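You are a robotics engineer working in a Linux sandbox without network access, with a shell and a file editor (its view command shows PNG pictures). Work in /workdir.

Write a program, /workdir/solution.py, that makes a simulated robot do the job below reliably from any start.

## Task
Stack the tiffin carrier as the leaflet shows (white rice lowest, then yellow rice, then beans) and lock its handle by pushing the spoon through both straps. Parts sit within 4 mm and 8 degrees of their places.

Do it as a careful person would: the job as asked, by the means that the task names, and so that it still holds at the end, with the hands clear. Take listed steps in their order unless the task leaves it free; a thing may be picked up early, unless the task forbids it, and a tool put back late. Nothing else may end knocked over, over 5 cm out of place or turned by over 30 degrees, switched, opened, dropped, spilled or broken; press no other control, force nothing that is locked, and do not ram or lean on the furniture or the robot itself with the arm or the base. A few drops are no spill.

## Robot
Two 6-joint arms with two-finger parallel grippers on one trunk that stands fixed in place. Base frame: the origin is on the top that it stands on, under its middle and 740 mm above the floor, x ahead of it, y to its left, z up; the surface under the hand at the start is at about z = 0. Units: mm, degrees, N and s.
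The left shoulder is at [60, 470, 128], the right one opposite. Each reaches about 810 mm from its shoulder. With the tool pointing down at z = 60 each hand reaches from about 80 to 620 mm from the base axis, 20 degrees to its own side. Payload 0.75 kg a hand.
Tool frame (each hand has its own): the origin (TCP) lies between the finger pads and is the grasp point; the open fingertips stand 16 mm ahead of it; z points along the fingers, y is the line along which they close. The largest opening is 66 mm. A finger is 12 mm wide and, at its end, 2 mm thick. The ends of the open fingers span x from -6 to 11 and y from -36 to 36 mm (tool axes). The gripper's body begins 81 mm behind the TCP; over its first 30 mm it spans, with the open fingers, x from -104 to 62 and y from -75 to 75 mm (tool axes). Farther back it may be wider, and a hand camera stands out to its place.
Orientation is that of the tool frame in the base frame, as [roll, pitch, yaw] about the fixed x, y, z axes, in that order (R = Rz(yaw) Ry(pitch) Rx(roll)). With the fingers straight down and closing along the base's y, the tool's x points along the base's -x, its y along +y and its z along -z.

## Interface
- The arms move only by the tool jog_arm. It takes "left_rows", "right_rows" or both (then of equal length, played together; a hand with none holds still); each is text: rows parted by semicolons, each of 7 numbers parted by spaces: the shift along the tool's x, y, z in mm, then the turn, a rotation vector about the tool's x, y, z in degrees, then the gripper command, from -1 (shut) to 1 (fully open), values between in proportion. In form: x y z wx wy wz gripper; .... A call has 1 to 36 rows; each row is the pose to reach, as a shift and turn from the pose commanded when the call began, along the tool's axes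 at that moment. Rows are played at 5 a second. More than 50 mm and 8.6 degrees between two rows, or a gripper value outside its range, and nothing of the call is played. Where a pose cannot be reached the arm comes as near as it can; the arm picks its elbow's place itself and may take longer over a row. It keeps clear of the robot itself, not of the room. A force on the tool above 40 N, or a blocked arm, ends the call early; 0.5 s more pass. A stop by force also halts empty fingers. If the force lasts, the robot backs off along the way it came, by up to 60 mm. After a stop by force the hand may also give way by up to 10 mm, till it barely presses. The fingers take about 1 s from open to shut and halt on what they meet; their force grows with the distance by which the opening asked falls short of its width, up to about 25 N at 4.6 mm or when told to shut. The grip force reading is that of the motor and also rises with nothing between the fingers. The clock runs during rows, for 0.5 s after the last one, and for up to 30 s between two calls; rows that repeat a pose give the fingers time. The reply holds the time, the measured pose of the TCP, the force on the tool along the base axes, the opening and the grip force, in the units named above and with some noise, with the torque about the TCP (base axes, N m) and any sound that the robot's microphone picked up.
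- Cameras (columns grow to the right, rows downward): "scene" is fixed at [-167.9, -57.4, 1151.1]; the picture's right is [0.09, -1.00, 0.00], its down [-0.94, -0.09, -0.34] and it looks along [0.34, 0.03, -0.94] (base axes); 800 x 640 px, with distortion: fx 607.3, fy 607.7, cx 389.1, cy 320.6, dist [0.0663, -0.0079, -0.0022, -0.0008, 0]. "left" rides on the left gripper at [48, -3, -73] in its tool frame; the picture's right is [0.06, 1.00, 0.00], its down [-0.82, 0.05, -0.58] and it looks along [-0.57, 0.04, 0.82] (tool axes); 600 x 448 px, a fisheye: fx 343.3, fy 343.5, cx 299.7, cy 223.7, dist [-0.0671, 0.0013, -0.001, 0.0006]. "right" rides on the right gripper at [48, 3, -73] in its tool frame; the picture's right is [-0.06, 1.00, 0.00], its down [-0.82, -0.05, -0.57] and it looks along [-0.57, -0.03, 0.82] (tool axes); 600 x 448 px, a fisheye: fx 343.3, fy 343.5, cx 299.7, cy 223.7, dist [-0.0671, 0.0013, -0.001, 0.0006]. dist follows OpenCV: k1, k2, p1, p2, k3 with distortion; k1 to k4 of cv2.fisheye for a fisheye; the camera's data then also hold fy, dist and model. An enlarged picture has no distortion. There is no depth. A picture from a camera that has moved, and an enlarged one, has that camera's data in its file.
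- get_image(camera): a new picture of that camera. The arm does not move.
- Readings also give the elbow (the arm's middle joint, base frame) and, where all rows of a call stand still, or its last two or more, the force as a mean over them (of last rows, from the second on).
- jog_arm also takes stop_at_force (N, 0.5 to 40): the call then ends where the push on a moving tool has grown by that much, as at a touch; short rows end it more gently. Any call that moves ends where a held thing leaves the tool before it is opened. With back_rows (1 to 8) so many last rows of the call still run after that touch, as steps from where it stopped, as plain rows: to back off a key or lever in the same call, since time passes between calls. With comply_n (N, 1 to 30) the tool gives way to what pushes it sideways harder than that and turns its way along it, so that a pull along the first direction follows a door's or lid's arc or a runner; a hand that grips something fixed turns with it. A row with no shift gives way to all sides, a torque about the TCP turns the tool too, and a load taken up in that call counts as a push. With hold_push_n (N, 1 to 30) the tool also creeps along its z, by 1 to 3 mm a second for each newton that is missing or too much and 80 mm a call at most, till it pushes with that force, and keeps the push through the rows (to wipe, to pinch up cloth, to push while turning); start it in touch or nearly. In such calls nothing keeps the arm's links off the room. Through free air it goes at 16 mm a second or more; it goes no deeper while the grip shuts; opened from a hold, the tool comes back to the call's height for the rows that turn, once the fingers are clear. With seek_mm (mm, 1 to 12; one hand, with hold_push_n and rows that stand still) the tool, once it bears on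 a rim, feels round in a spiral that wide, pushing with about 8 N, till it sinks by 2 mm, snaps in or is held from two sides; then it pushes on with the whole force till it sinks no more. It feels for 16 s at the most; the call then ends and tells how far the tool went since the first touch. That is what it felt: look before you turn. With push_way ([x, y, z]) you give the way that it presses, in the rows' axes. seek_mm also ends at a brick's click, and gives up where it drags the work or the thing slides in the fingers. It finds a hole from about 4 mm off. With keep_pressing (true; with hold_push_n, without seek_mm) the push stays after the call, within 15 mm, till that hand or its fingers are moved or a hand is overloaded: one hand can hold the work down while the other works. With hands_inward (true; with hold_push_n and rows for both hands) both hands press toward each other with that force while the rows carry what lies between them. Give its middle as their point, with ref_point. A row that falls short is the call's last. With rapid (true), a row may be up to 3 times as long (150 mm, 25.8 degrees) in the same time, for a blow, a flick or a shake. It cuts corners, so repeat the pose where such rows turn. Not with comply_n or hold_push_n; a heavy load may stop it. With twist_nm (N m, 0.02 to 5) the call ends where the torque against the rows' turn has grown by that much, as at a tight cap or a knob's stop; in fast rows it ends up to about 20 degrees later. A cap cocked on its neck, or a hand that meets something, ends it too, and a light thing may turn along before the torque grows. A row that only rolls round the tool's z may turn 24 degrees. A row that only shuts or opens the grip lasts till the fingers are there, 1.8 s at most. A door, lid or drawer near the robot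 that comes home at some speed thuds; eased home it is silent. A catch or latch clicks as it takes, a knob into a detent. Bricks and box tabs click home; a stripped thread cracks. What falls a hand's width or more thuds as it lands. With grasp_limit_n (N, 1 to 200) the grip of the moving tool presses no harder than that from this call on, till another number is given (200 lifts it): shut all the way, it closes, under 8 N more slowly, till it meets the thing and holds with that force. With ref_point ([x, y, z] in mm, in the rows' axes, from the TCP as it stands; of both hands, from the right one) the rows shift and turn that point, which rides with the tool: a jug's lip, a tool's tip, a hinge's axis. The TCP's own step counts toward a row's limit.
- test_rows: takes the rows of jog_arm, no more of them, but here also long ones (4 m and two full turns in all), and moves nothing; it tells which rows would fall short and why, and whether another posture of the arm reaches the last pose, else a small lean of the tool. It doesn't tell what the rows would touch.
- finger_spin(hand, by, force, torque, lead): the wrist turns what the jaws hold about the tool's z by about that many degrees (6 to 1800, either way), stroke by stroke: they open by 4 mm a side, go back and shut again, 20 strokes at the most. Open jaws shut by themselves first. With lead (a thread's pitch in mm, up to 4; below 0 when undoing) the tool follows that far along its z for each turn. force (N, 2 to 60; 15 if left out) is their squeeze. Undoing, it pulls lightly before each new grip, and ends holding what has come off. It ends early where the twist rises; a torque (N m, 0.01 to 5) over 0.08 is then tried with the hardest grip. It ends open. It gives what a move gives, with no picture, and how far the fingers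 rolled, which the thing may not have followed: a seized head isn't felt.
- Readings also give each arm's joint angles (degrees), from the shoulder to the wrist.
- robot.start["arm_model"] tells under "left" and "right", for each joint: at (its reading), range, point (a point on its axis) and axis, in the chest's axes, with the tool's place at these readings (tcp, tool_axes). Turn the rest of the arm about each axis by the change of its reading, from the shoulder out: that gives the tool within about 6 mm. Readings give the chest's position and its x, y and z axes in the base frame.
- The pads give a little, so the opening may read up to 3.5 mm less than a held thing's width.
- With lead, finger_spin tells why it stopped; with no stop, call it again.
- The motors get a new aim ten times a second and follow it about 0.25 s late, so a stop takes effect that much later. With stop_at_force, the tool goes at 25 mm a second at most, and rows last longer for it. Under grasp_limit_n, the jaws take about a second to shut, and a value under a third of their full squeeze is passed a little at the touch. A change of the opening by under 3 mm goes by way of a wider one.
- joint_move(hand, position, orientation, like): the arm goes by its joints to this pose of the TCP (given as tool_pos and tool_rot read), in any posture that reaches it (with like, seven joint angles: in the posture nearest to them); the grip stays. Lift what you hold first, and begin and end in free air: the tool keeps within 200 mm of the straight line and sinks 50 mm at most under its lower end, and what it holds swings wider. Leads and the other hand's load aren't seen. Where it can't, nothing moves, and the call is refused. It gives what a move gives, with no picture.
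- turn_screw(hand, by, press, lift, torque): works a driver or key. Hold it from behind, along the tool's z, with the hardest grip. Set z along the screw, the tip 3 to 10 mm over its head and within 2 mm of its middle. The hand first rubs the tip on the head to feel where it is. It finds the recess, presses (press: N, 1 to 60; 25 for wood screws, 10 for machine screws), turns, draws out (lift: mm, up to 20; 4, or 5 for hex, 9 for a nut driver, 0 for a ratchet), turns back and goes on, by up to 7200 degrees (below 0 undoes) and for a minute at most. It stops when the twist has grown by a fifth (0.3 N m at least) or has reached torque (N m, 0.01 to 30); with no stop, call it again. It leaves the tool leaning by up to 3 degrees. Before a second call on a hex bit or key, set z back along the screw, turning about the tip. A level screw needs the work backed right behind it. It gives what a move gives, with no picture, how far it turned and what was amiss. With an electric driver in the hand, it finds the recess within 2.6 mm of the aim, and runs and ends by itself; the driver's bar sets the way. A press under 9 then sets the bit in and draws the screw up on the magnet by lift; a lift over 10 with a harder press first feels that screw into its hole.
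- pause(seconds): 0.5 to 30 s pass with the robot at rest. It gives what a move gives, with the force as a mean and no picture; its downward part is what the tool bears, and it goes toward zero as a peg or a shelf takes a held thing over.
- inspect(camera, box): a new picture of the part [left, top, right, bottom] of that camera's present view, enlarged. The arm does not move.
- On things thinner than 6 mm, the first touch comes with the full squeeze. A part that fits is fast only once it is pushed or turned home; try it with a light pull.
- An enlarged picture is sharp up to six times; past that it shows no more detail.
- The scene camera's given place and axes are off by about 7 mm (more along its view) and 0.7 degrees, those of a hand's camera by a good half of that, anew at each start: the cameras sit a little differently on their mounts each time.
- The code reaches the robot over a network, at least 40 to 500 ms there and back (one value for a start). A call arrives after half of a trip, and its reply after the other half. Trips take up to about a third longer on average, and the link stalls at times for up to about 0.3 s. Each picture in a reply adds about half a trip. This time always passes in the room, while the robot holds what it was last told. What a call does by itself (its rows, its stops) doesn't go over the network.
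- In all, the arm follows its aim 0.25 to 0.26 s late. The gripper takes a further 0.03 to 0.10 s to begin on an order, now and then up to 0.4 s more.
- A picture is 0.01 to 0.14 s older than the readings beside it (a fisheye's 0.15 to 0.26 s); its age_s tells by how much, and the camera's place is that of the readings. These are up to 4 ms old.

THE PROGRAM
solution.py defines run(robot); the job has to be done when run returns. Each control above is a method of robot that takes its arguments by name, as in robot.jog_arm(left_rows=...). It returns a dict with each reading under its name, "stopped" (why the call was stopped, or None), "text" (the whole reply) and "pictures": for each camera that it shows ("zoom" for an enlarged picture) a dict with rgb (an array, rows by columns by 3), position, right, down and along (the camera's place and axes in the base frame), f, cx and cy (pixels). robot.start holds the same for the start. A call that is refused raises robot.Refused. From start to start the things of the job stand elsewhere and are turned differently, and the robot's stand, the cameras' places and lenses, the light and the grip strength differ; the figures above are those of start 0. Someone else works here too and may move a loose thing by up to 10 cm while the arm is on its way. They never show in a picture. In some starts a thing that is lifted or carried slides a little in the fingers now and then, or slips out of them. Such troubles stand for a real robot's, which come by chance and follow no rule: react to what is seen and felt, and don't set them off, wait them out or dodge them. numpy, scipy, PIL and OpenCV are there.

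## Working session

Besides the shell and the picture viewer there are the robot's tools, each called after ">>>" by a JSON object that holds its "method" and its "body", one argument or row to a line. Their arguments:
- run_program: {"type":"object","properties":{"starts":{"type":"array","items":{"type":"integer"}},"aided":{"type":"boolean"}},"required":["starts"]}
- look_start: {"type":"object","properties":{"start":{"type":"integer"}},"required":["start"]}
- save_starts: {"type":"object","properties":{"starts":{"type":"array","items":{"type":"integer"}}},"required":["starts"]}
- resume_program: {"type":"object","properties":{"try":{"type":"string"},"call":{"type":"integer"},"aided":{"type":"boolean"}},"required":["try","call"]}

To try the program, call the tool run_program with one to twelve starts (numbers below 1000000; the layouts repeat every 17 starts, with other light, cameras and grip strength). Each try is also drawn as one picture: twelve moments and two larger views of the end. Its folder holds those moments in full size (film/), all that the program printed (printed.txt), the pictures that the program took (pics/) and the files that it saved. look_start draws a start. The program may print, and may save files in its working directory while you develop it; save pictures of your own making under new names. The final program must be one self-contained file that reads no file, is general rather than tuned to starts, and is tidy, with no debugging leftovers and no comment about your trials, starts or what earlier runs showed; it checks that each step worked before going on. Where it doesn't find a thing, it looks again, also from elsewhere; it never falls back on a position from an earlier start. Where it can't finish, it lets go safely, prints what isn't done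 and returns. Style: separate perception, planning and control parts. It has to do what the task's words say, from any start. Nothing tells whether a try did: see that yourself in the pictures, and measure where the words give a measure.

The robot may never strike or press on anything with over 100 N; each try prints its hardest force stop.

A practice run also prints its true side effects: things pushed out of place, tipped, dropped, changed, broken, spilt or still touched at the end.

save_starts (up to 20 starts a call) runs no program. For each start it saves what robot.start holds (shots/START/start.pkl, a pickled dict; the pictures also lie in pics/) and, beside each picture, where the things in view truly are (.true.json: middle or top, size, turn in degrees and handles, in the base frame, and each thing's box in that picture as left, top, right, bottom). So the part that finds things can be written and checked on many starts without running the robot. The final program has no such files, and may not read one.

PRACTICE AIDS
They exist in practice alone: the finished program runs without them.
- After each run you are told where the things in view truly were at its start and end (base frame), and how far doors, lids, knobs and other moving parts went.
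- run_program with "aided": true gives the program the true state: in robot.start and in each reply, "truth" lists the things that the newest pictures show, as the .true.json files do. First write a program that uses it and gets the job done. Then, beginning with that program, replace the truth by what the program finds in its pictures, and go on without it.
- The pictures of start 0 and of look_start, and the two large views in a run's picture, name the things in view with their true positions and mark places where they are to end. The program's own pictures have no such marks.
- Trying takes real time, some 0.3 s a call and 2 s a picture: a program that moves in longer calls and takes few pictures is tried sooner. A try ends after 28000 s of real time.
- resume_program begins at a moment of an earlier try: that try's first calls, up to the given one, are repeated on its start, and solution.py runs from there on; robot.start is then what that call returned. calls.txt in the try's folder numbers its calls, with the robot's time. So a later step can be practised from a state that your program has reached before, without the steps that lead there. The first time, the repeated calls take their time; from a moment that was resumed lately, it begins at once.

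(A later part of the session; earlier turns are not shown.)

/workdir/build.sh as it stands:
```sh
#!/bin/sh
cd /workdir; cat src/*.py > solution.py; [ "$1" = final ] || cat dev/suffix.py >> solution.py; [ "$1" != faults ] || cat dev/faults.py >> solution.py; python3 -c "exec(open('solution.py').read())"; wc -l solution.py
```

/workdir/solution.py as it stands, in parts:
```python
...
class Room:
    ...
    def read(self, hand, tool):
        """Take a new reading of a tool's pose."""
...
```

```bash
cd /workdir; grep "== \(search\|identify\|TROUBLE\|plan\|pick\|line_up\)" runs/030_start4090/log.txt | sed -n 8,22p | cut -c1-140; grep -o "F\[[^]]*\]$" runs/030_start4090/log.txt | awk 'NR%12==1' | tr '\n' ' '; echo; echo; awk -F'[][ ]+' '$2>=50 && $2<=112' runs/030_start4091/log.txt | grep -v "wide\| fit " | sed 's/want\[[^]]*\]//; s/sag\[[^]]*\]//; s/miss\[[^]]*\]//' | cut -c1-150 | head -70
```

```text
[ 42    61] == plan white rice left cost 0.9 tilt 0 at [-4.6 50.9 41. ] last True [184.4 115.9   2.8]
[ 42    61] == pick white rice
[ 55    90] == line_up white rice
[108   162] == plan yellow rice left cost 0.3 tilt 0 at [ 4.6 50.9 33. ] last True [186.4 115.1  56.1]
[108   162] == pick yellow rice
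[118   184] == line_up yellow rice
[156   236] == plan beans left cost 3.6 tilt 24 at [ 9.6 50.4 26.5] last True [186.8 115.4 102.2]
[156   236] == pick beans
[168   264] == line_up beans
[199   305] == plan lid right cost 0.0 tilt 0 at [ 0.   0.  13.8] last False [320.   0.   0.]
[199   305] == pick lid
[218   360] == plan lid left cost 2.9 tilt 0 at [ 0.   0.  13.8] last True [185.6 115.8 139.9]
[218   360] == pick lid
[228   384] == line_up lid
[265   428] == plan handle left cost 0.0 tilt 0 at [ 0.   0.  36.3] last True [185.2 114.9 164.2]
F[185.8 116.3] F[186.4 115.1] F[186.5 115.5] F[185.  114.3] F[185.4 115.1] F[184.9 116.1] 

[ 50    90]  move l  4   xyz[ 0.1 -1.3  3. ]  F[2. 1. 2.] w22.2
[ 52    92]  move l  2   xyz[-0.5 -0.3 -0.8]  F[ 3. -8.  7.] w22.3
[ 54    95]  jaws left 0 -> 2.2
[ 55    98]  move l  9   xyz[ -1.5   1.8 -13.1]  F[ 1.  0. -7.] w2.2
[ 56    98] == insert white rice
[ 56    98] == line_up white rice
[ 56    98] == post_watcher white rice
[ 57   103]  move r 15   xyz[ 2.7  0.1 -5.2]  F[-5. -2. -4.] w66.1
[ 58   107]  move r 15   xyz[ 0.5 -0.8 -2.4]  F[-7. -4. -2.] w66.1
[ 61   114]  move l 18   xyz[0.3 0.4 1.5]  F[  2. -11.   2.] w2.2
[ 62   117]  move l 11   xyz[-0.9 -0.8 -0. ]  F[ 3. -9.  1.] w1.9
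[ 64   124]  move l 24   xyz[-2.4  1.2  0.2]  F[ 4. -7.  1.] w1.9
[ 65   130]  move l 24   xyz[0.2 0.9 1.2]  F[ 3. -4. -2.] w1.9
[ 66   130] == TROUBLE the white rice has slid toward the fingertips
[ 66   130] == recover white rice
[ 66   130] == set_down white rice
[ 67   136]  move l  7   xyz[ 0.3  1.3 -0.9]  F[-2.  6. -8.] w2.1
[ 68   142]  move l 24   xyz[ 0.7 -0.6  2. ]  F[-0.  5. -3.] w2.1
[ 69   148]  move l 22   xyz[-1.8  0.5 -3.7]  F[-3.  9. -6.] w2.1
[ 70   153]  move l 22   xyz[-0.1 -1.3 -0.8]  F[-6. 13. -5.] w2.1
[ 72   156]  move l  4   xyz[0.9 0.5 0.5]  F[-4. 11. -4.] w2.1
[ 73   158]  move l  7   xyz[-0.7 -1.9  3.9]  F[ 3. -8. 11.] w2.0
[ 73   158] == release white rice 75.0
[ 74   160]  jaws left 22 -> 21.8
[ 74   160] == TROUBLE the left arm does not reach
[ 74   160] == recover white rice
[ 75   163]  move l  9   xyz[-0.6  0.4 -1.5]  F[ 1. -4.  2.] w21.8
[ 75   163] == search  white rice
[ 75   163] == park  right
[ 76   168]  move r 15   xyz[-2.7 -0.8  3.4]  F[4. 2. 1.] w66.1
[ 77   172]  move r 15   xyz[-0.1  0.8  1.4]  F[ 5. -0.  4.] w66.1
[ 78   177]  move l 23   xyz[ 0.2 -0.1  3.1]  F[ 4. -7.  4.] w66.1
[ 81   177] == colours left white rice True 
[ 81   177] == identify white rice [290.  20.]  white rice: n320 0.75 0.75 0.54 0.54
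[ 82   177] == plan white rice left cost 0.6 tilt 0 at [-4.6 50.9 41. ] last True [328.6 183.4   2.8]
[ 82   177] == pick white rice
[ 82   177] == park  right
[ 83   192]  move l 20   xyz[1.1 1.6 2.6]  F[-3.  5. -2.] w21.8
[ 84   197]  move l 20   xyz[-0.7 -0.2 -1.7]  F[-6. 10. -5.] w21.8
[ 85   202]  move l 20   xyz[ 0.4 -0.4  0. ]  F[-6. 12. -2.] w21.8
[ 87   205]  move l  6   xyz[ 0.7  0.1 -4.9]  F[ 2. -5.  2.] w21.8
[ 88   205] == close_on white rice
[ 89   208]  move l  3   xyz[0.6 0.7 5.2]  F[ 2. -2.  3.] w21.8
[ 91   210]  move l  2   xyz[0.7 1.  0.1]  F[ 3. -2.  2.] w21.8
[ 93   212]  jaws left 0 -> 2.3
[ 94   216] STOPPED time: 215.6
right_grip_width: 66.1
[ 95   217] STOPPED time: 216.6
right_grip_width: 66.1
[ 95   217] == TROUBLE the left arm was stopped: stopped in row 10 (left hand): the held thing left the tool; the commanded pose is now the measured o
[ 95   217] == recover white rice
[ 95   217] == release white rice 24.0
[ 96   219]  jaws left 22 -> 21.9
[ 97   221]  move l  5   xyz[-0.1 -0.8 12.1]  F[-2.  6. -1.] w21.9
[ 98   223]  move l  5   xyz[-0.6  0.   1.9]  F[-6. 12. -4.] w21.9
[ 99   223] == identify None [328.5 183.5]  white rice: n279 0.27 0.24 0.23 0.23
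[ 99   223] == identify None [328.5 183.5] 
[ 99   223] == search  white rice
[ 99   223] == park  right
[100   240]  move l 20   xyz[ 1.5  1.2 -4. ]  F[ 2. -2. -2.] w65.5
[101   245]  move l 20   xyz[ 1.5 -0.1  1.6]  F[  6. -11.   5.] w65.5
[102   250]  move l 20   xyz[-1.3  1.8  0.9]  F[ 1. -3. -1.] w65.5
[105   250] == colours left white rice True 
[105   250] == identify white rice [280.  25.]  white rice: n320 0.79 0.79 0.58 0.58
[106   250] == plan white rice left cost 2.0 tilt 0 at [ 4.6 50.9 41. ] last True [328.5 183.5   2.8]
[106   250] == pick white rice
[106   250] == park  right
[107   265]  move l 21   xyz[ 1.3 -1.2  1.4]  F[-0.  1.  0.] w21.6
[109   268]  move l  7   xyz[-1.4 -1.5 -1.2]  F[ 0. -2.  2.] w21.6
[110   268] == close_on white rice
```

```bash
cd /workdir; ./build.sh final; cp solution.py /tmp/final_031.py; grep -n "open(\|truth\|pickle\|print(\|TODO\|debug\|trial run\|start [0-9]" solution.py; awk 'length>130' solution.py | wc -l; python3 - <<'EOF'
import ast,re,collections
s=open('/workdir/solution.py').read(); t=ast.parse(s)
names=set()
for n in ast.walk(t):
    if isinstance(n,(ast.FunctionDef,ast.ClassDef)): names.add(n.name)
for n in t.body+[m for c in t.body if isinstance(c,ast.ClassDef) for m in c.body]:
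    if isinstance(n,ast.Assign):
        names|={x.id for g in n.targets for x in ast.walk(g) if isinstance(x,ast.Name)}
w=collections.Counter(re.findall(r'\w+',s)); print('unused:',[n for n in names if w[n]<2])
EOF
```

```text
2409 solution.py
2383:            print(f"Trouble with the {part.name}: {trouble}")
2404:        print("Giving up:", trouble)
2409:    print("Not in the carrier: " + ", ".join(missing) if missing else "The carrier is stacked and locked.")
0
unused: []
```

>>> {"method": "run_program", "body": {
  "starts": [5112,5113,5114,5115,5116,5117,5119,5121,5123,5125,5126,5128],
  "aided": false
}}

```text
start 5112: the program ran to its end; ended at 702 s after 413 calls; force stops 0; side effects: none; picture: runs/031_start5112/film.png
truly, at the start (base frame, mm): tiffin carrier frame middle [180.0, -15.0, 92.0], turned -11.0 degrees; deep tiffin tier middle [497.0, 144.0, 29.0], turned 101.0 degrees; medium tiffin tier middle [502.0, 346.0, 25.0], turned 90.0 degrees; shallow tiffin tier middle [310.0, 241.0, 21.0], turned -155.0 degrees; tiffin lid middle [421.0, -85.0, 12.0], turned 173.0 degrees; carrier handle middle [348.0, 103.0, 29.0], turned 6.0 degrees; locking spoon middle [284.0, -215.0, 23.0], turned -113.0 degrees; spoon block middle [281.0, -222.0, 12.0], turned -113.0 degrees; leaflet middle [647.0, -182.0, 133.0], turned -94.0 degrees
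truly, at the end (base frame, mm): tiffin carrier frame middle [180.0, -17.0, 92.0], turned -11.0 degrees; deep tiffin tier middle [181.0, -17.0, 32.0], turned -11.0 degrees; medium tiffin tier middle [181.0, -17.0, 82.0], turned -11.0 degrees; shallow tiffin tier middle [181.0, -17.0, 124.0], turned 169.0 degrees; tiffin lid middle [181.0, -16.0, 153.0], turned -97.0 degrees; carrier handle middle [181.0, -17.0, 194.0], turned -11.0 degrees; locking spoon middle [193.0, -18.0, 167.0], turned -11.0 degrees; spoon block middle [281.0, -222.0, 12.0], turned -113.0 degrees
Trouble with the white rice: the white rice has left the hand
Trouble with the white rice: the white rice is not held as it should be
Trouble with the lid: the right arm was stopped: stopped in row 10 (right hand): the held thing left the tool; the commanded pose is now the measured one
The carrier is stacked and locked.

start 5113: the program ran to its end; ended at 780 s after 446 calls; force stops 0; side effects: none; picture: runs/031_start5113/film.png
truly, at the start (base frame, mm): tiffin carrier frame middle [499.0, 26.0, 92.0], turned -84.0 degrees; deep tiffin tier middle [170.0, -124.0, 29.0], turned -43.0 degrees; medium tiffin tier middle [236.0, 342.0, 25.0], turned 85.0 degrees; shallow tiffin tier middle [282.0, 112.0, 21.0], turned 86.0 degrees; tiffin lid middle [381.0, -358.0, 12.0], turned -48.0 degrees; carrier handle middle [405.0, 291.0, 29.0], turned 126.0 degrees; locking spoon middle [239.0, -398.0, 23.0], turned -109.0 degrees; leaflet middle [584.0, -310.0, 133.0], turned -88.0 degrees; spoon block middle [237.0, -405.0, 12.0], turned -109.0 degrees
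truly, at the end (base frame, mm): tiffin carrier frame middle [499.0, 26.0, 92.0], turned -85.0 degrees; deep tiffin tier middle [500.0, 24.0, 32.0], turned -84.0 degrees; medium tiffin tier middle [500.0, 24.0, 82.0], turned -85.0 degrees; shallow tiffin tier middle [499.0, 25.0, 124.0], turned 95.0 degrees; tiffin lid middle [501.0, 24.0, 153.0], turned 47.0 degrees; carrier handle middle [499.0, 26.0, 194.0], turned 96.0 degrees; locking spoon middle [499.0, 37.0, 167.0], turned 96.0 degrees; spoon block middle [237.0, -405.0, 12.0], turned -109.0 degrees; leaflet middle [584.0, -310.0, 133.0], turned -88.0 degrees
The carrier is stacked and locked.

start 5114: the program ran to its end; ended at 904 s after 445 calls; force stops 0; side effects: none; picture: runs/031_start5114/film.png
truly, at the start (base frame, mm): tiffin carrier frame middle [270.0, 76.0, 92.0], turned 2.0 degrees; deep tiffin tier middle [152.0, -121.0, 29.0], turned 13.0 degrees; medium tiffin tier middle [224.0, 399.0, 25.0], turned -159.0 degrees; shallow tiffin tier middle [130.0, 236.0, 21.0], turned 103.0 degrees; tiffin lid middle [316.0, -336.0, 12.0], turned -93.0 degrees; carrier handle middle [431.0, 122.0, 29.0], turned -178.0 degrees; locking spoon middle [183.0, -333.0, 23.0], turned -69.0 degrees; leaflet middle [563.0, -215.0, 133.0], turned -92.0 degrees; spoon block middle [185.0, -340.0, 12.0], turned -69.0 degrees
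truly, at the end (base frame, mm): tiffin carrier frame middle [272.0, 63.0, 92.0], turned 0.0 degrees; deep tiffin tier middle [272.0, 62.0, 32.0], turned 0.0 degrees; medium tiffin tier middle [272.0, 62.0, 82.0], turned 0.0 degrees; shallow tiffin tier middle [273.0, 62.0, 124.0], turned -180.0 degrees; tiffin lid middle [272.0, 63.0, 153.0], turned 163.0 degrees; carrier handle middle [273.0, 64.0, 194.0], turned 0.0 degrees; locking spoon middle [285.0, 62.0, 167.0], turned 0.0 degrees; spoon block middle [191.0, -338.0, 12.0], turned -74.0 degrees; leaflet middle [563.0, -215.0, 133.0], turned -92.0 degrees
Trouble with the white rice: the white rice is not where it was
Trouble with the spoon: the spoon has slid toward the fingertips
The carrier is stacked and locked.

start 5115: the program ran to its end; ended at 767 s after 436 calls; force stops 0; side effects: none; picture: runs/031_start5115/film.png
truly, at the start (base frame, mm): tiffin carrier frame middle [97.0, 143.0, 92.0], turned 43.0 degrees; deep tiffin tier middle [244.0, -63.0, 29.0], turned 84.0 degrees; medium tiffin tier middle [95.0, 313.0, 25.0], turned -172.0 degrees; shallow tiffin tier middle [262.0, 172.0, 21.0], turned -90.0 degrees; tiffin lid middle [269.0, -341.0, 12.0], turned 14.0 degrees; carrier handle middle [323.0, 339.0, 29.0], turned 19.0 degrees; locking spoon middle [118.0, -296.0, 23.0], turned -124.0 degrees; leaflet middle [492.0, -119.0, 133.0], turned -94.0 degrees; spoon block middle [114.0, -302.0, 12.0], turned -124.0 degrees
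truly, at the end (base frame, mm): tiffin carrier frame middle [102.0, 136.0, 92.0], turned 44.0 degrees; deep tiffin tier middle [102.0, 135.0, 32.0], turned 45.0 degrees; medium tiffin tier middle [102.0, 136.0, 82.0], turned 45.0 degrees; shallow tiffin tier middle [102.0, 137.0, 124.0], turned -136.0 degrees; tiffin lid middle [101.0, 136.0, 153.0], turned -139.0 degrees; carrier handle middle [102.0, 135.0, 194.0], turned 44.0 degrees; locking spoon middle [112.0, 144.0, 167.0], turned 44.0 degrees; spoon block middle [113.0, -303.0, 12.0], turned -124.0 degrees
Trouble with the spoon: the right arm does not reach
Trouble with the spoon: the left arm was stopped: stopped in row 20 (left hand): the held thing left the tool; the commanded pose is now the measured one
The carrier is stacked and locked.

start 5116: the program ran to its end; ended at 558 s after 369 calls; force stops 0; side effects: none; picture: runs/031_start5116/film.png
truly, at the start (base frame, mm): tiffin carrier frame middle [401.0, -5.0, 92.0], turned -112.0 degrees; deep tiffin tier middle [412.0, -397.0, 29.0], turned -16.0 degrees; medium tiffin tier middle [323.0, 440.0, 25.0], turned 71.0 degrees; shallow tiffin tier middle [223.0, -6.0, 21.0], turned 104.0 degrees; tiffin lid middle [401.0, -190.0, 12.0], turned 16.0 degrees; carrier handle middle [158.0, 166.0, 29.0], turned 32.0 degrees; locking spoon middle [286.0, -196.0, 23.0], turned -95.0 degrees; spoon block middle [286.0, -203.0, 12.0], turned -95.0 degrees; leaflet middle [655.0, -271.0, 133.0], turned -90.0 degrees
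truly, at the end (base frame, mm): tiffin carrier frame middle [401.0, -6.0, 92.0], turned -112.0 degrees; deep tiffin tier middle [401.0, -9.0, 32.0], turned 68.0 degrees; medium tiffin tier middle [401.0, -8.0, 82.0], turned -113.0 degrees; shallow tiffin tier middle [401.0, -7.0, 124.0], turned 68.0 degrees; tiffin lid middle [400.0, -6.0, 153.0], turned 83.0 degrees; carrier handle middle [402.0, -6.0, 194.0], turned 68.0 degrees; locking spoon middle [395.0, -19.0, 167.0], turned -112.0 degrees; spoon block middle [285.0, -203.0, 12.0], turned -95.0 degrees
The carrier is stacked and locked.

start 5117: the program ran to its end; ended at 541 s after 362 calls; force stops 0; side effects: none; picture: runs/031_start5117/film.png
truly, at the start (base frame, mm): tiffin carrier frame middle [229.0, -57.0, 92.0], turned -44.0 degrees; deep tiffin tier middle [328.0, -232.0, 29.0], turned -95.0 degrees; medium tiffin tier middle [278.0, 173.0, 25.0], turned 11.0 degrees; shallow tiffin tier middle [408.0, -34.0, 21.0], turned 143.0 degrees; tiffin lid middle [308.0, -496.0, 12.0], turned 117.0 degrees; carrier handle middle [445.0, 254.0, 29.0], turned 108.0 degrees; locking spoon middle [193.0, -303.0, 23.0], turned -116.0 degrees; spoon block middle [190.0, -310.0, 12.0], turned -116.0 degrees; leaflet middle [595.0, -394.0, 133.0], turned -91.0 degrees
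truly, at the end (base frame, mm): tiffin carrier frame middle [231.0, -54.0, 92.0], turned -43.0 degrees; deep tiffin tier middle [232.0, -55.0, 32.0], turned 137.0 degrees; medium tiffin tier middle [232.0, -55.0, 82.0], turned -44.0 degrees; shallow tiffin tier middle [232.0, -54.0, 124.0], turned 136.0 degrees; tiffin lid middle [231.0, -55.0, 153.0], turned 74.0 degrees; carrier handle middle [231.0, -54.0, 194.0], turned 136.0 degrees; locking spoon middle [240.0, -63.0, 167.0], turned -43.0 degrees; spoon block middle [190.0, -310.0, 12.0], turned -116.0 degrees; leaflet middle [595.0, -394.0, 133.0], turned -91.0 degrees
The carrier is stacked and locked.

start 5119: the program ran to its end; ended at 641 s after 379 calls; force stops 0; side effects: none; picture: runs/031_start5119/film.png
truly, at the start (base frame, mm): tiffin carrier frame middle [393.0, 138.0, 92.0], turned 102.0 degrees; deep tiffin tier middle [159.0, -52.0, 29.0], turned 80.0 degrees; medium tiffin tier middle [266.0, 472.0, 25.0], turned -158.0 degrees; shallow tiffin tier middle [203.0, 165.0, 21.0], turned 22.0 degrees; tiffin lid middle [308.0, -100.0, 12.0], turned 0.0 degrees; carrier handle middle [242.0, 312.0, 29.0], turned 141.0 degrees; locking spoon middle [64.0, -258.0, 23.0], turned -93.0 degrees; leaflet middle [528.0, -236.0, 133.0], turned -95.0 degrees; spoon block middle [63.0, -265.0, 12.0], turned -93.0 degrees
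truly, at the end (base frame, mm): tiffin carrier frame middle [395.0, 137.0, 92.0], turned 102.0 degrees; deep tiffin tier middle [397.0, 136.0, 32.0], turned -77.0 degrees; medium tiffin tier middle [397.0, 136.0, 82.0], turned 102.0 degrees; shallow tiffin tier middle [397.0, 137.0, 124.0], turned 102.0 degrees; tiffin lid middle [396.0, 137.0, 153.0], turned 72.0 degrees; carrier handle middle [395.0, 138.0, 194.0], turned 102.0 degrees; locking spoon middle [393.0, 149.0, 167.0], turned 102.0 degrees; leaflet middle [528.0, -236.0, 133.0], turned -95.0 degrees; spoon block middle [63.0, -266.0, 12.0], turned -93.0 degrees
The carrier is stacked and locked.

start 5121: the program ran to its end; ended at 721 s after 439 calls; force stops 0; side effects: none; picture: runs/031_start5121/film.png
truly, at the start (base frame, mm): tiffin carrier frame middle [359.0, 40.0, 92.0], turned 166.0 degrees; deep tiffin tier middle [200.0, -96.0, 29.0], turned -98.0 degrees; medium tiffin tier middle [468.0, 377.0, 25.0], turned 64.0 degrees; shallow tiffin tier middle [279.0, 286.0, 21.0], turned 131.0 degrees; tiffin lid middle [374.0, -184.0, 12.0], turned -178.0 degrees; carrier handle middle [484.0, 159.0, 29.0], turned 95.0 degrees; locking spoon middle [264.0, -348.0, 23.0], turned -77.0 degrees; spoon block middle [265.0, -355.0, 12.0], turned -77.0 degrees; leaflet middle [658.0, -228.0, 133.0], turned -91.0 degrees
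truly, at the end (base frame, mm): tiffin carrier frame middle [398.0, 6.0, 92.0], turned 162.0 degrees; deep tiffin tier middle [399.0, 5.0, 32.0], turned 162.0 degrees; medium tiffin tier middle [400.0, 5.0, 82.0], turned -18.0 degrees; shallow tiffin tier middle [399.0, 6.0, 124.0], turned 162.0 degrees; tiffin lid middle [398.0, 5.0, 153.0], turned -120.0 degrees; carrier handle middle [397.0, 5.0, 194.0], turned 162.0 degrees; locking spoon middle [386.0, 10.0, 167.0], turned 162.0 degrees; spoon block middle [265.0, -355.0, 12.0], turned -78.0 degrees
Trouble with the white rice: the white rice has left the hand
Trouble with the spoon: the left arm was stopped: stopped in row 6 (left hand): the held thing left the tool; the commanded pose is now the measured one
The carrier is stacked and locked.

start 5123: the program ran to its end; ended at 728 s after 433 calls; force stops 0; side effects: none; picture: runs/031_start5123/film.png
truly, at the start (base frame, mm): tiffin carrier frame middle [407.0, 138.0, 92.0], turned 169.0 degrees; deep tiffin tier middle [207.0, -183.0, 29.0], turned -92.0 degrees; medium tiffin tier middle [275.0, 377.0, 25.0], turned -149.0 degrees; shallow tiffin tier middle [231.0, -21.0, 21.0], turned -53.0 degrees; tiffin lid middle [434.0, -372.0, 12.0], turned 156.0 degrees; carrier handle middle [269.0, 169.0, 29.0], turned 94.0 degrees; locking spoon middle [231.0, -397.0, 23.0], turned -114.0 degrees; spoon block middle [228.0, -403.0, 12.0], turned -114.0 degrees; leaflet middle [657.0, -263.0, 133.0], turned -90.0 degrees
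truly, at the end (base frame, mm): tiffin carrier frame middle [407.0, 136.0, 92.0], turned 169.0 degrees; deep tiffin tier middle [408.0, 135.0, 32.0], turned 169.0 degrees; medium tiffin tier middle [408.0, 136.0, 82.0], turned -11.0 degrees; shallow tiffin tier middle [408.0, 135.0, 124.0], turned -11.0 degrees; tiffin lid middle [408.0, 136.0, 153.0], turned -19.0 degrees; carrier handle middle [406.0, 135.0, 194.0], turned 169.0 degrees; locking spoon middle [395.0, 139.0, 167.0], turned 169.0 degrees; spoon block middle [228.0, -404.0, 12.0], turned -114.0 degrees
The carrier is stacked and locked.

start 5125: the program ran to its end; ended at 744 s after 380 calls; force stops 0; side effects: none; picture: runs/031_start5125/film.png
truly, at the start (base frame, mm): tiffin carrier frame middle [276.0, 141.0, 92.0], turned -77.0 degrees; deep tiffin tier middle [387.0, -53.0, 29.0], turned -152.0 degrees; medium tiffin tier middle [360.0, 470.0, 25.0], turned 172.0 degrees; shallow tiffin tier middle [469.0, 120.0, 21.0], turned 29.0 degrees; tiffin lid middle [312.0, -250.0, 12.0], turned -137.0 degrees; carrier handle middle [253.0, 303.0, 29.0], turned 15.0 degrees; locking spoon middle [142.0, -152.0, 23.0], turned -98.0 degrees; spoon block middle [141.0, -159.0, 12.0], turned -98.0 degrees; leaflet middle [612.0, -202.0, 133.0], turned -90.0 degrees
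truly, at the end (base frame, mm): tiffin carrier frame middle [276.0, 141.0, 92.0], turned -77.0 degrees; deep tiffin tier middle [276.0, 141.0, 32.0], turned 103.0 degrees; medium tiffin tier middle [277.0, 141.0, 82.0], turned 103.0 degrees; shallow tiffin tier middle [277.0, 141.0, 124.0], turned 103.0 degrees; tiffin lid middle [276.0, 141.0, 153.0], turned 110.0 degrees; carrier handle middle [276.0, 141.0, 194.0], turned 103.0 degrees; locking spoon middle [279.0, 129.0, 167.0], turned -77.0 degrees
The carrier is stacked and locked.

start 5126: the program ran to its end; ended at 688 s after 411 calls; force stops 0; side effects: none; picture: runs/031_start5126/film.png
truly, at the start (base frame, mm): tiffin carrier frame middle [425.0, -102.0, 92.0], turned 160.0 degrees; deep tiffin tier middle [168.0, -12.0, 29.0], turned 167.0 degrees; medium tiffin tier middle [272.0, 491.0, 25.0], turned 175.0 degrees; shallow tiffin tier middle [328.0, 330.0, 21.0], turned -101.0 degrees; tiffin lid middle [415.0, -344.0, 12.0], turned 19.0 degrees; carrier handle middle [261.0, 111.0, 29.0], turned 19.0 degrees; locking spoon middle [295.0, -271.0, 23.0], turned -97.0 degrees; spoon block middle [294.0, -278.0, 12.0], turned -97.0 degrees; leaflet middle [651.0, -204.0, 133.0], turned -90.0 degrees
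truly, at the end (base frame, mm): tiffin carrier frame middle [427.0, -100.0, 92.0], turned 160.0 degrees; deep tiffin tier middle [428.0, -100.0, 32.0], turned 160.0 degrees; medium tiffin tier middle [427.0, -101.0, 82.0], turned 160.0 degrees; shallow tiffin tier middle [427.0, -100.0, 124.0], turned -20.0 degrees; tiffin lid middle [426.0, -99.0, 153.0], turned 43.0 degrees; carrier handle middle [427.0, -99.0, 194.0], turned -20.0 degrees; locking spoon middle [414.0, -96.0, 167.0], turned 159.0 degrees; spoon block middle [294.0, -278.0, 12.0], turned -97.0 degrees
The carrier is stacked and locked.

start 5128: the program ran to its end; ended at 744 s after 430 calls; force stops 0; side effects: none; picture: runs/031_start5128/film.png
truly, at the start (base frame, mm): tiffin carrier frame middle [335.0, 186.0, 92.0], turned 13.0 degrees; deep tiffin tier middle [292.0, 29.0, 29.0], turned -171.0 degrees; medium tiffin tier middle [406.0, 522.0, 25.0], turned -177.0 degrees; shallow tiffin tier middle [230.0, 338.0, 21.0], turned -91.0 degrees; tiffin lid middle [355.0, -178.0, 12.0], turned -58.0 degrees; carrier handle middle [464.0, 347.0, 29.0], turned -83.0 degrees; locking spoon middle [132.0, -142.0, 23.0], turned -117.0 degrees; leaflet middle [620.0, -247.0, 133.0], turned -100.0 degrees
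truly, at the end (base frame, mm): tiffin carrier frame middle [338.0, 178.0, 92.0], turned 12.0 degrees; deep tiffin tier middle [338.0, 177.0, 32.0], turned 12.0 degrees; medium tiffin tier middle [338.0, 178.0, 82.0], turned 12.0 degrees; shallow tiffin tier middle [337.0, 178.0, 124.0], turned -168.0 degrees; tiffin lid middle [337.0, 177.0, 153.0], turned 151.0 degrees; carrier handle middle [337.0, 178.0, 194.0], turned -168.0 degrees; locking spoon middle [350.0, 182.0, 167.0], turned 12.0 degrees
The carrier is stacked and locked.
```

```bash
cd /workdir; cmp solution.py /tmp/final_031.py && cmp solution.py runs/031_start5121/solution.py && echo "solution.py is the verified build"; ls runs/031_start5121/film; grep -n "jog_arm" runs/031_start5121/calls.txt | head -14 | cut -c1-80 | tr '\n' ';'; echo; for r in runs/031_start*; do echo "$r: $(grep -c 'left the' $r/printed.txt) slip-outs, $(grep -c 'slid toward\|not held' $r/printed.txt) slid, $(grep -c 'not reach' $r/printed.txt) reach"; done; tail -20 solution.py
```

```text
solution.py is the verified build
00_0s.png
01_27s.png
02_55s.png
03_90s.png
04_127s.png
05_165s.png
06_225s.png
07_291s.png
08_365s.png
09_455s.png
10_575s.png
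11_721s.png
5:5 5.9 s jog_arm;6:6 9.9 s jog_arm;13:13 18.1 s jog_arm;18:18 21.9 s jog_arm;24:24 35.5 s jog_arm;28:28 41.1 s jog_arm;30:30 47.2 s jog_arm;31:31 49.0 s jog_arm;34:34 51.9 s jog_arm;37:37 54.5 s jog_arm;40:40 57.2 s jog_arm;43:43 59.8 s jog_arm;45:45 78.2 s jog_arm;46:46 81.2 s jog_arm;
runs/031_start5112: 2 slip-outs, 1 slid, 0 reach
runs/031_start5113: 0 slip-outs, 0 slid, 0 reach
runs/031_start5114: 0 slip-outs, 1 slid, 0 reach
runs/031_start5115: 1 slip-outs, 0 slid, 1 reach
runs/031_start5116: 0 slip-outs, 0 slid, 0 reach
runs/031_start5117: 0 slip-outs, 0 slid, 0 reach
runs/031_start5119: 0 slip-outs, 0 slid, 0 reach
runs/031_start5121: 2 slip-outs, 0 slid, 0 reach
runs/031_start5123: 0 slip-outs, 0 slid, 0 reach
runs/031_start5125: 0 slip-outs, 0 slid, 0 reach
runs/031_start5126: 0 slip-outs, 0 slid, 0 reach
runs/031_start5128: 0 slip-outs, 0 slid, 0 reach
    if handling:
        handling.abandon()
    raise Trouble(f"the {part.name} could not be brought into the carrier")


def run(robot):
    bench = Bench(robot)
    try:
        for hand in HANDS:
            bench.eyes.calibrate(hand)
        bench.survey(set(SHAPES) - {"block"})
        for part in PARTS:
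            add_part(bench, part)
    except Trouble as trouble:
        print("Giving up:", trouble)
    for hand in HANDS:
        with contextlib.suppress(Trouble):
            bench.park(hand)
    missing = [part.name for part in PARTS if part.name not in bench.room.stack()]
    print("Not in the carrier: " + ", ".join(missing) if missing else "The carrier is stacked and locked.")
```

View /workdir/runs/031_start5121/film.png

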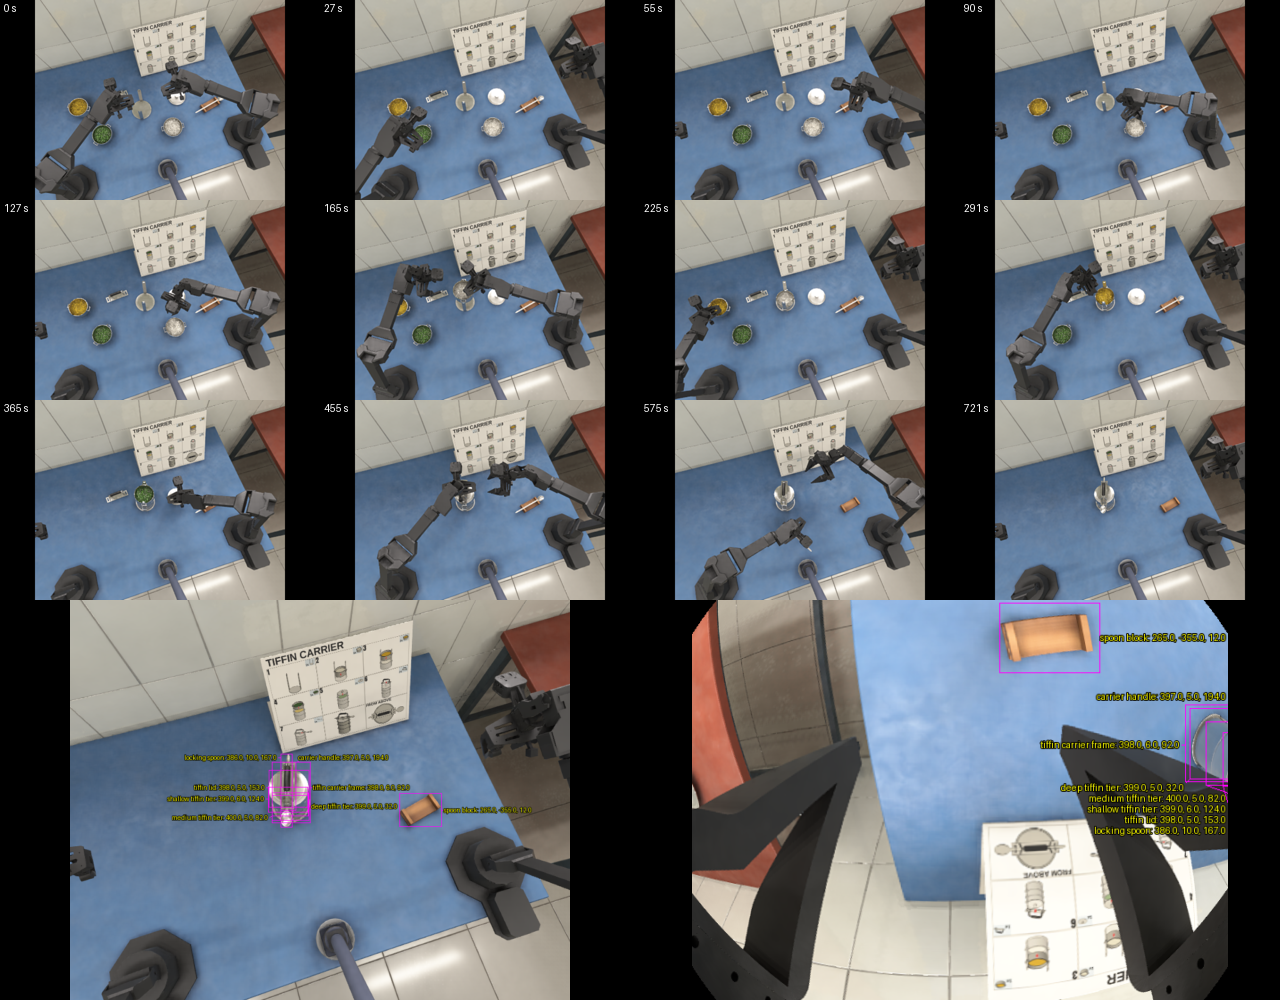

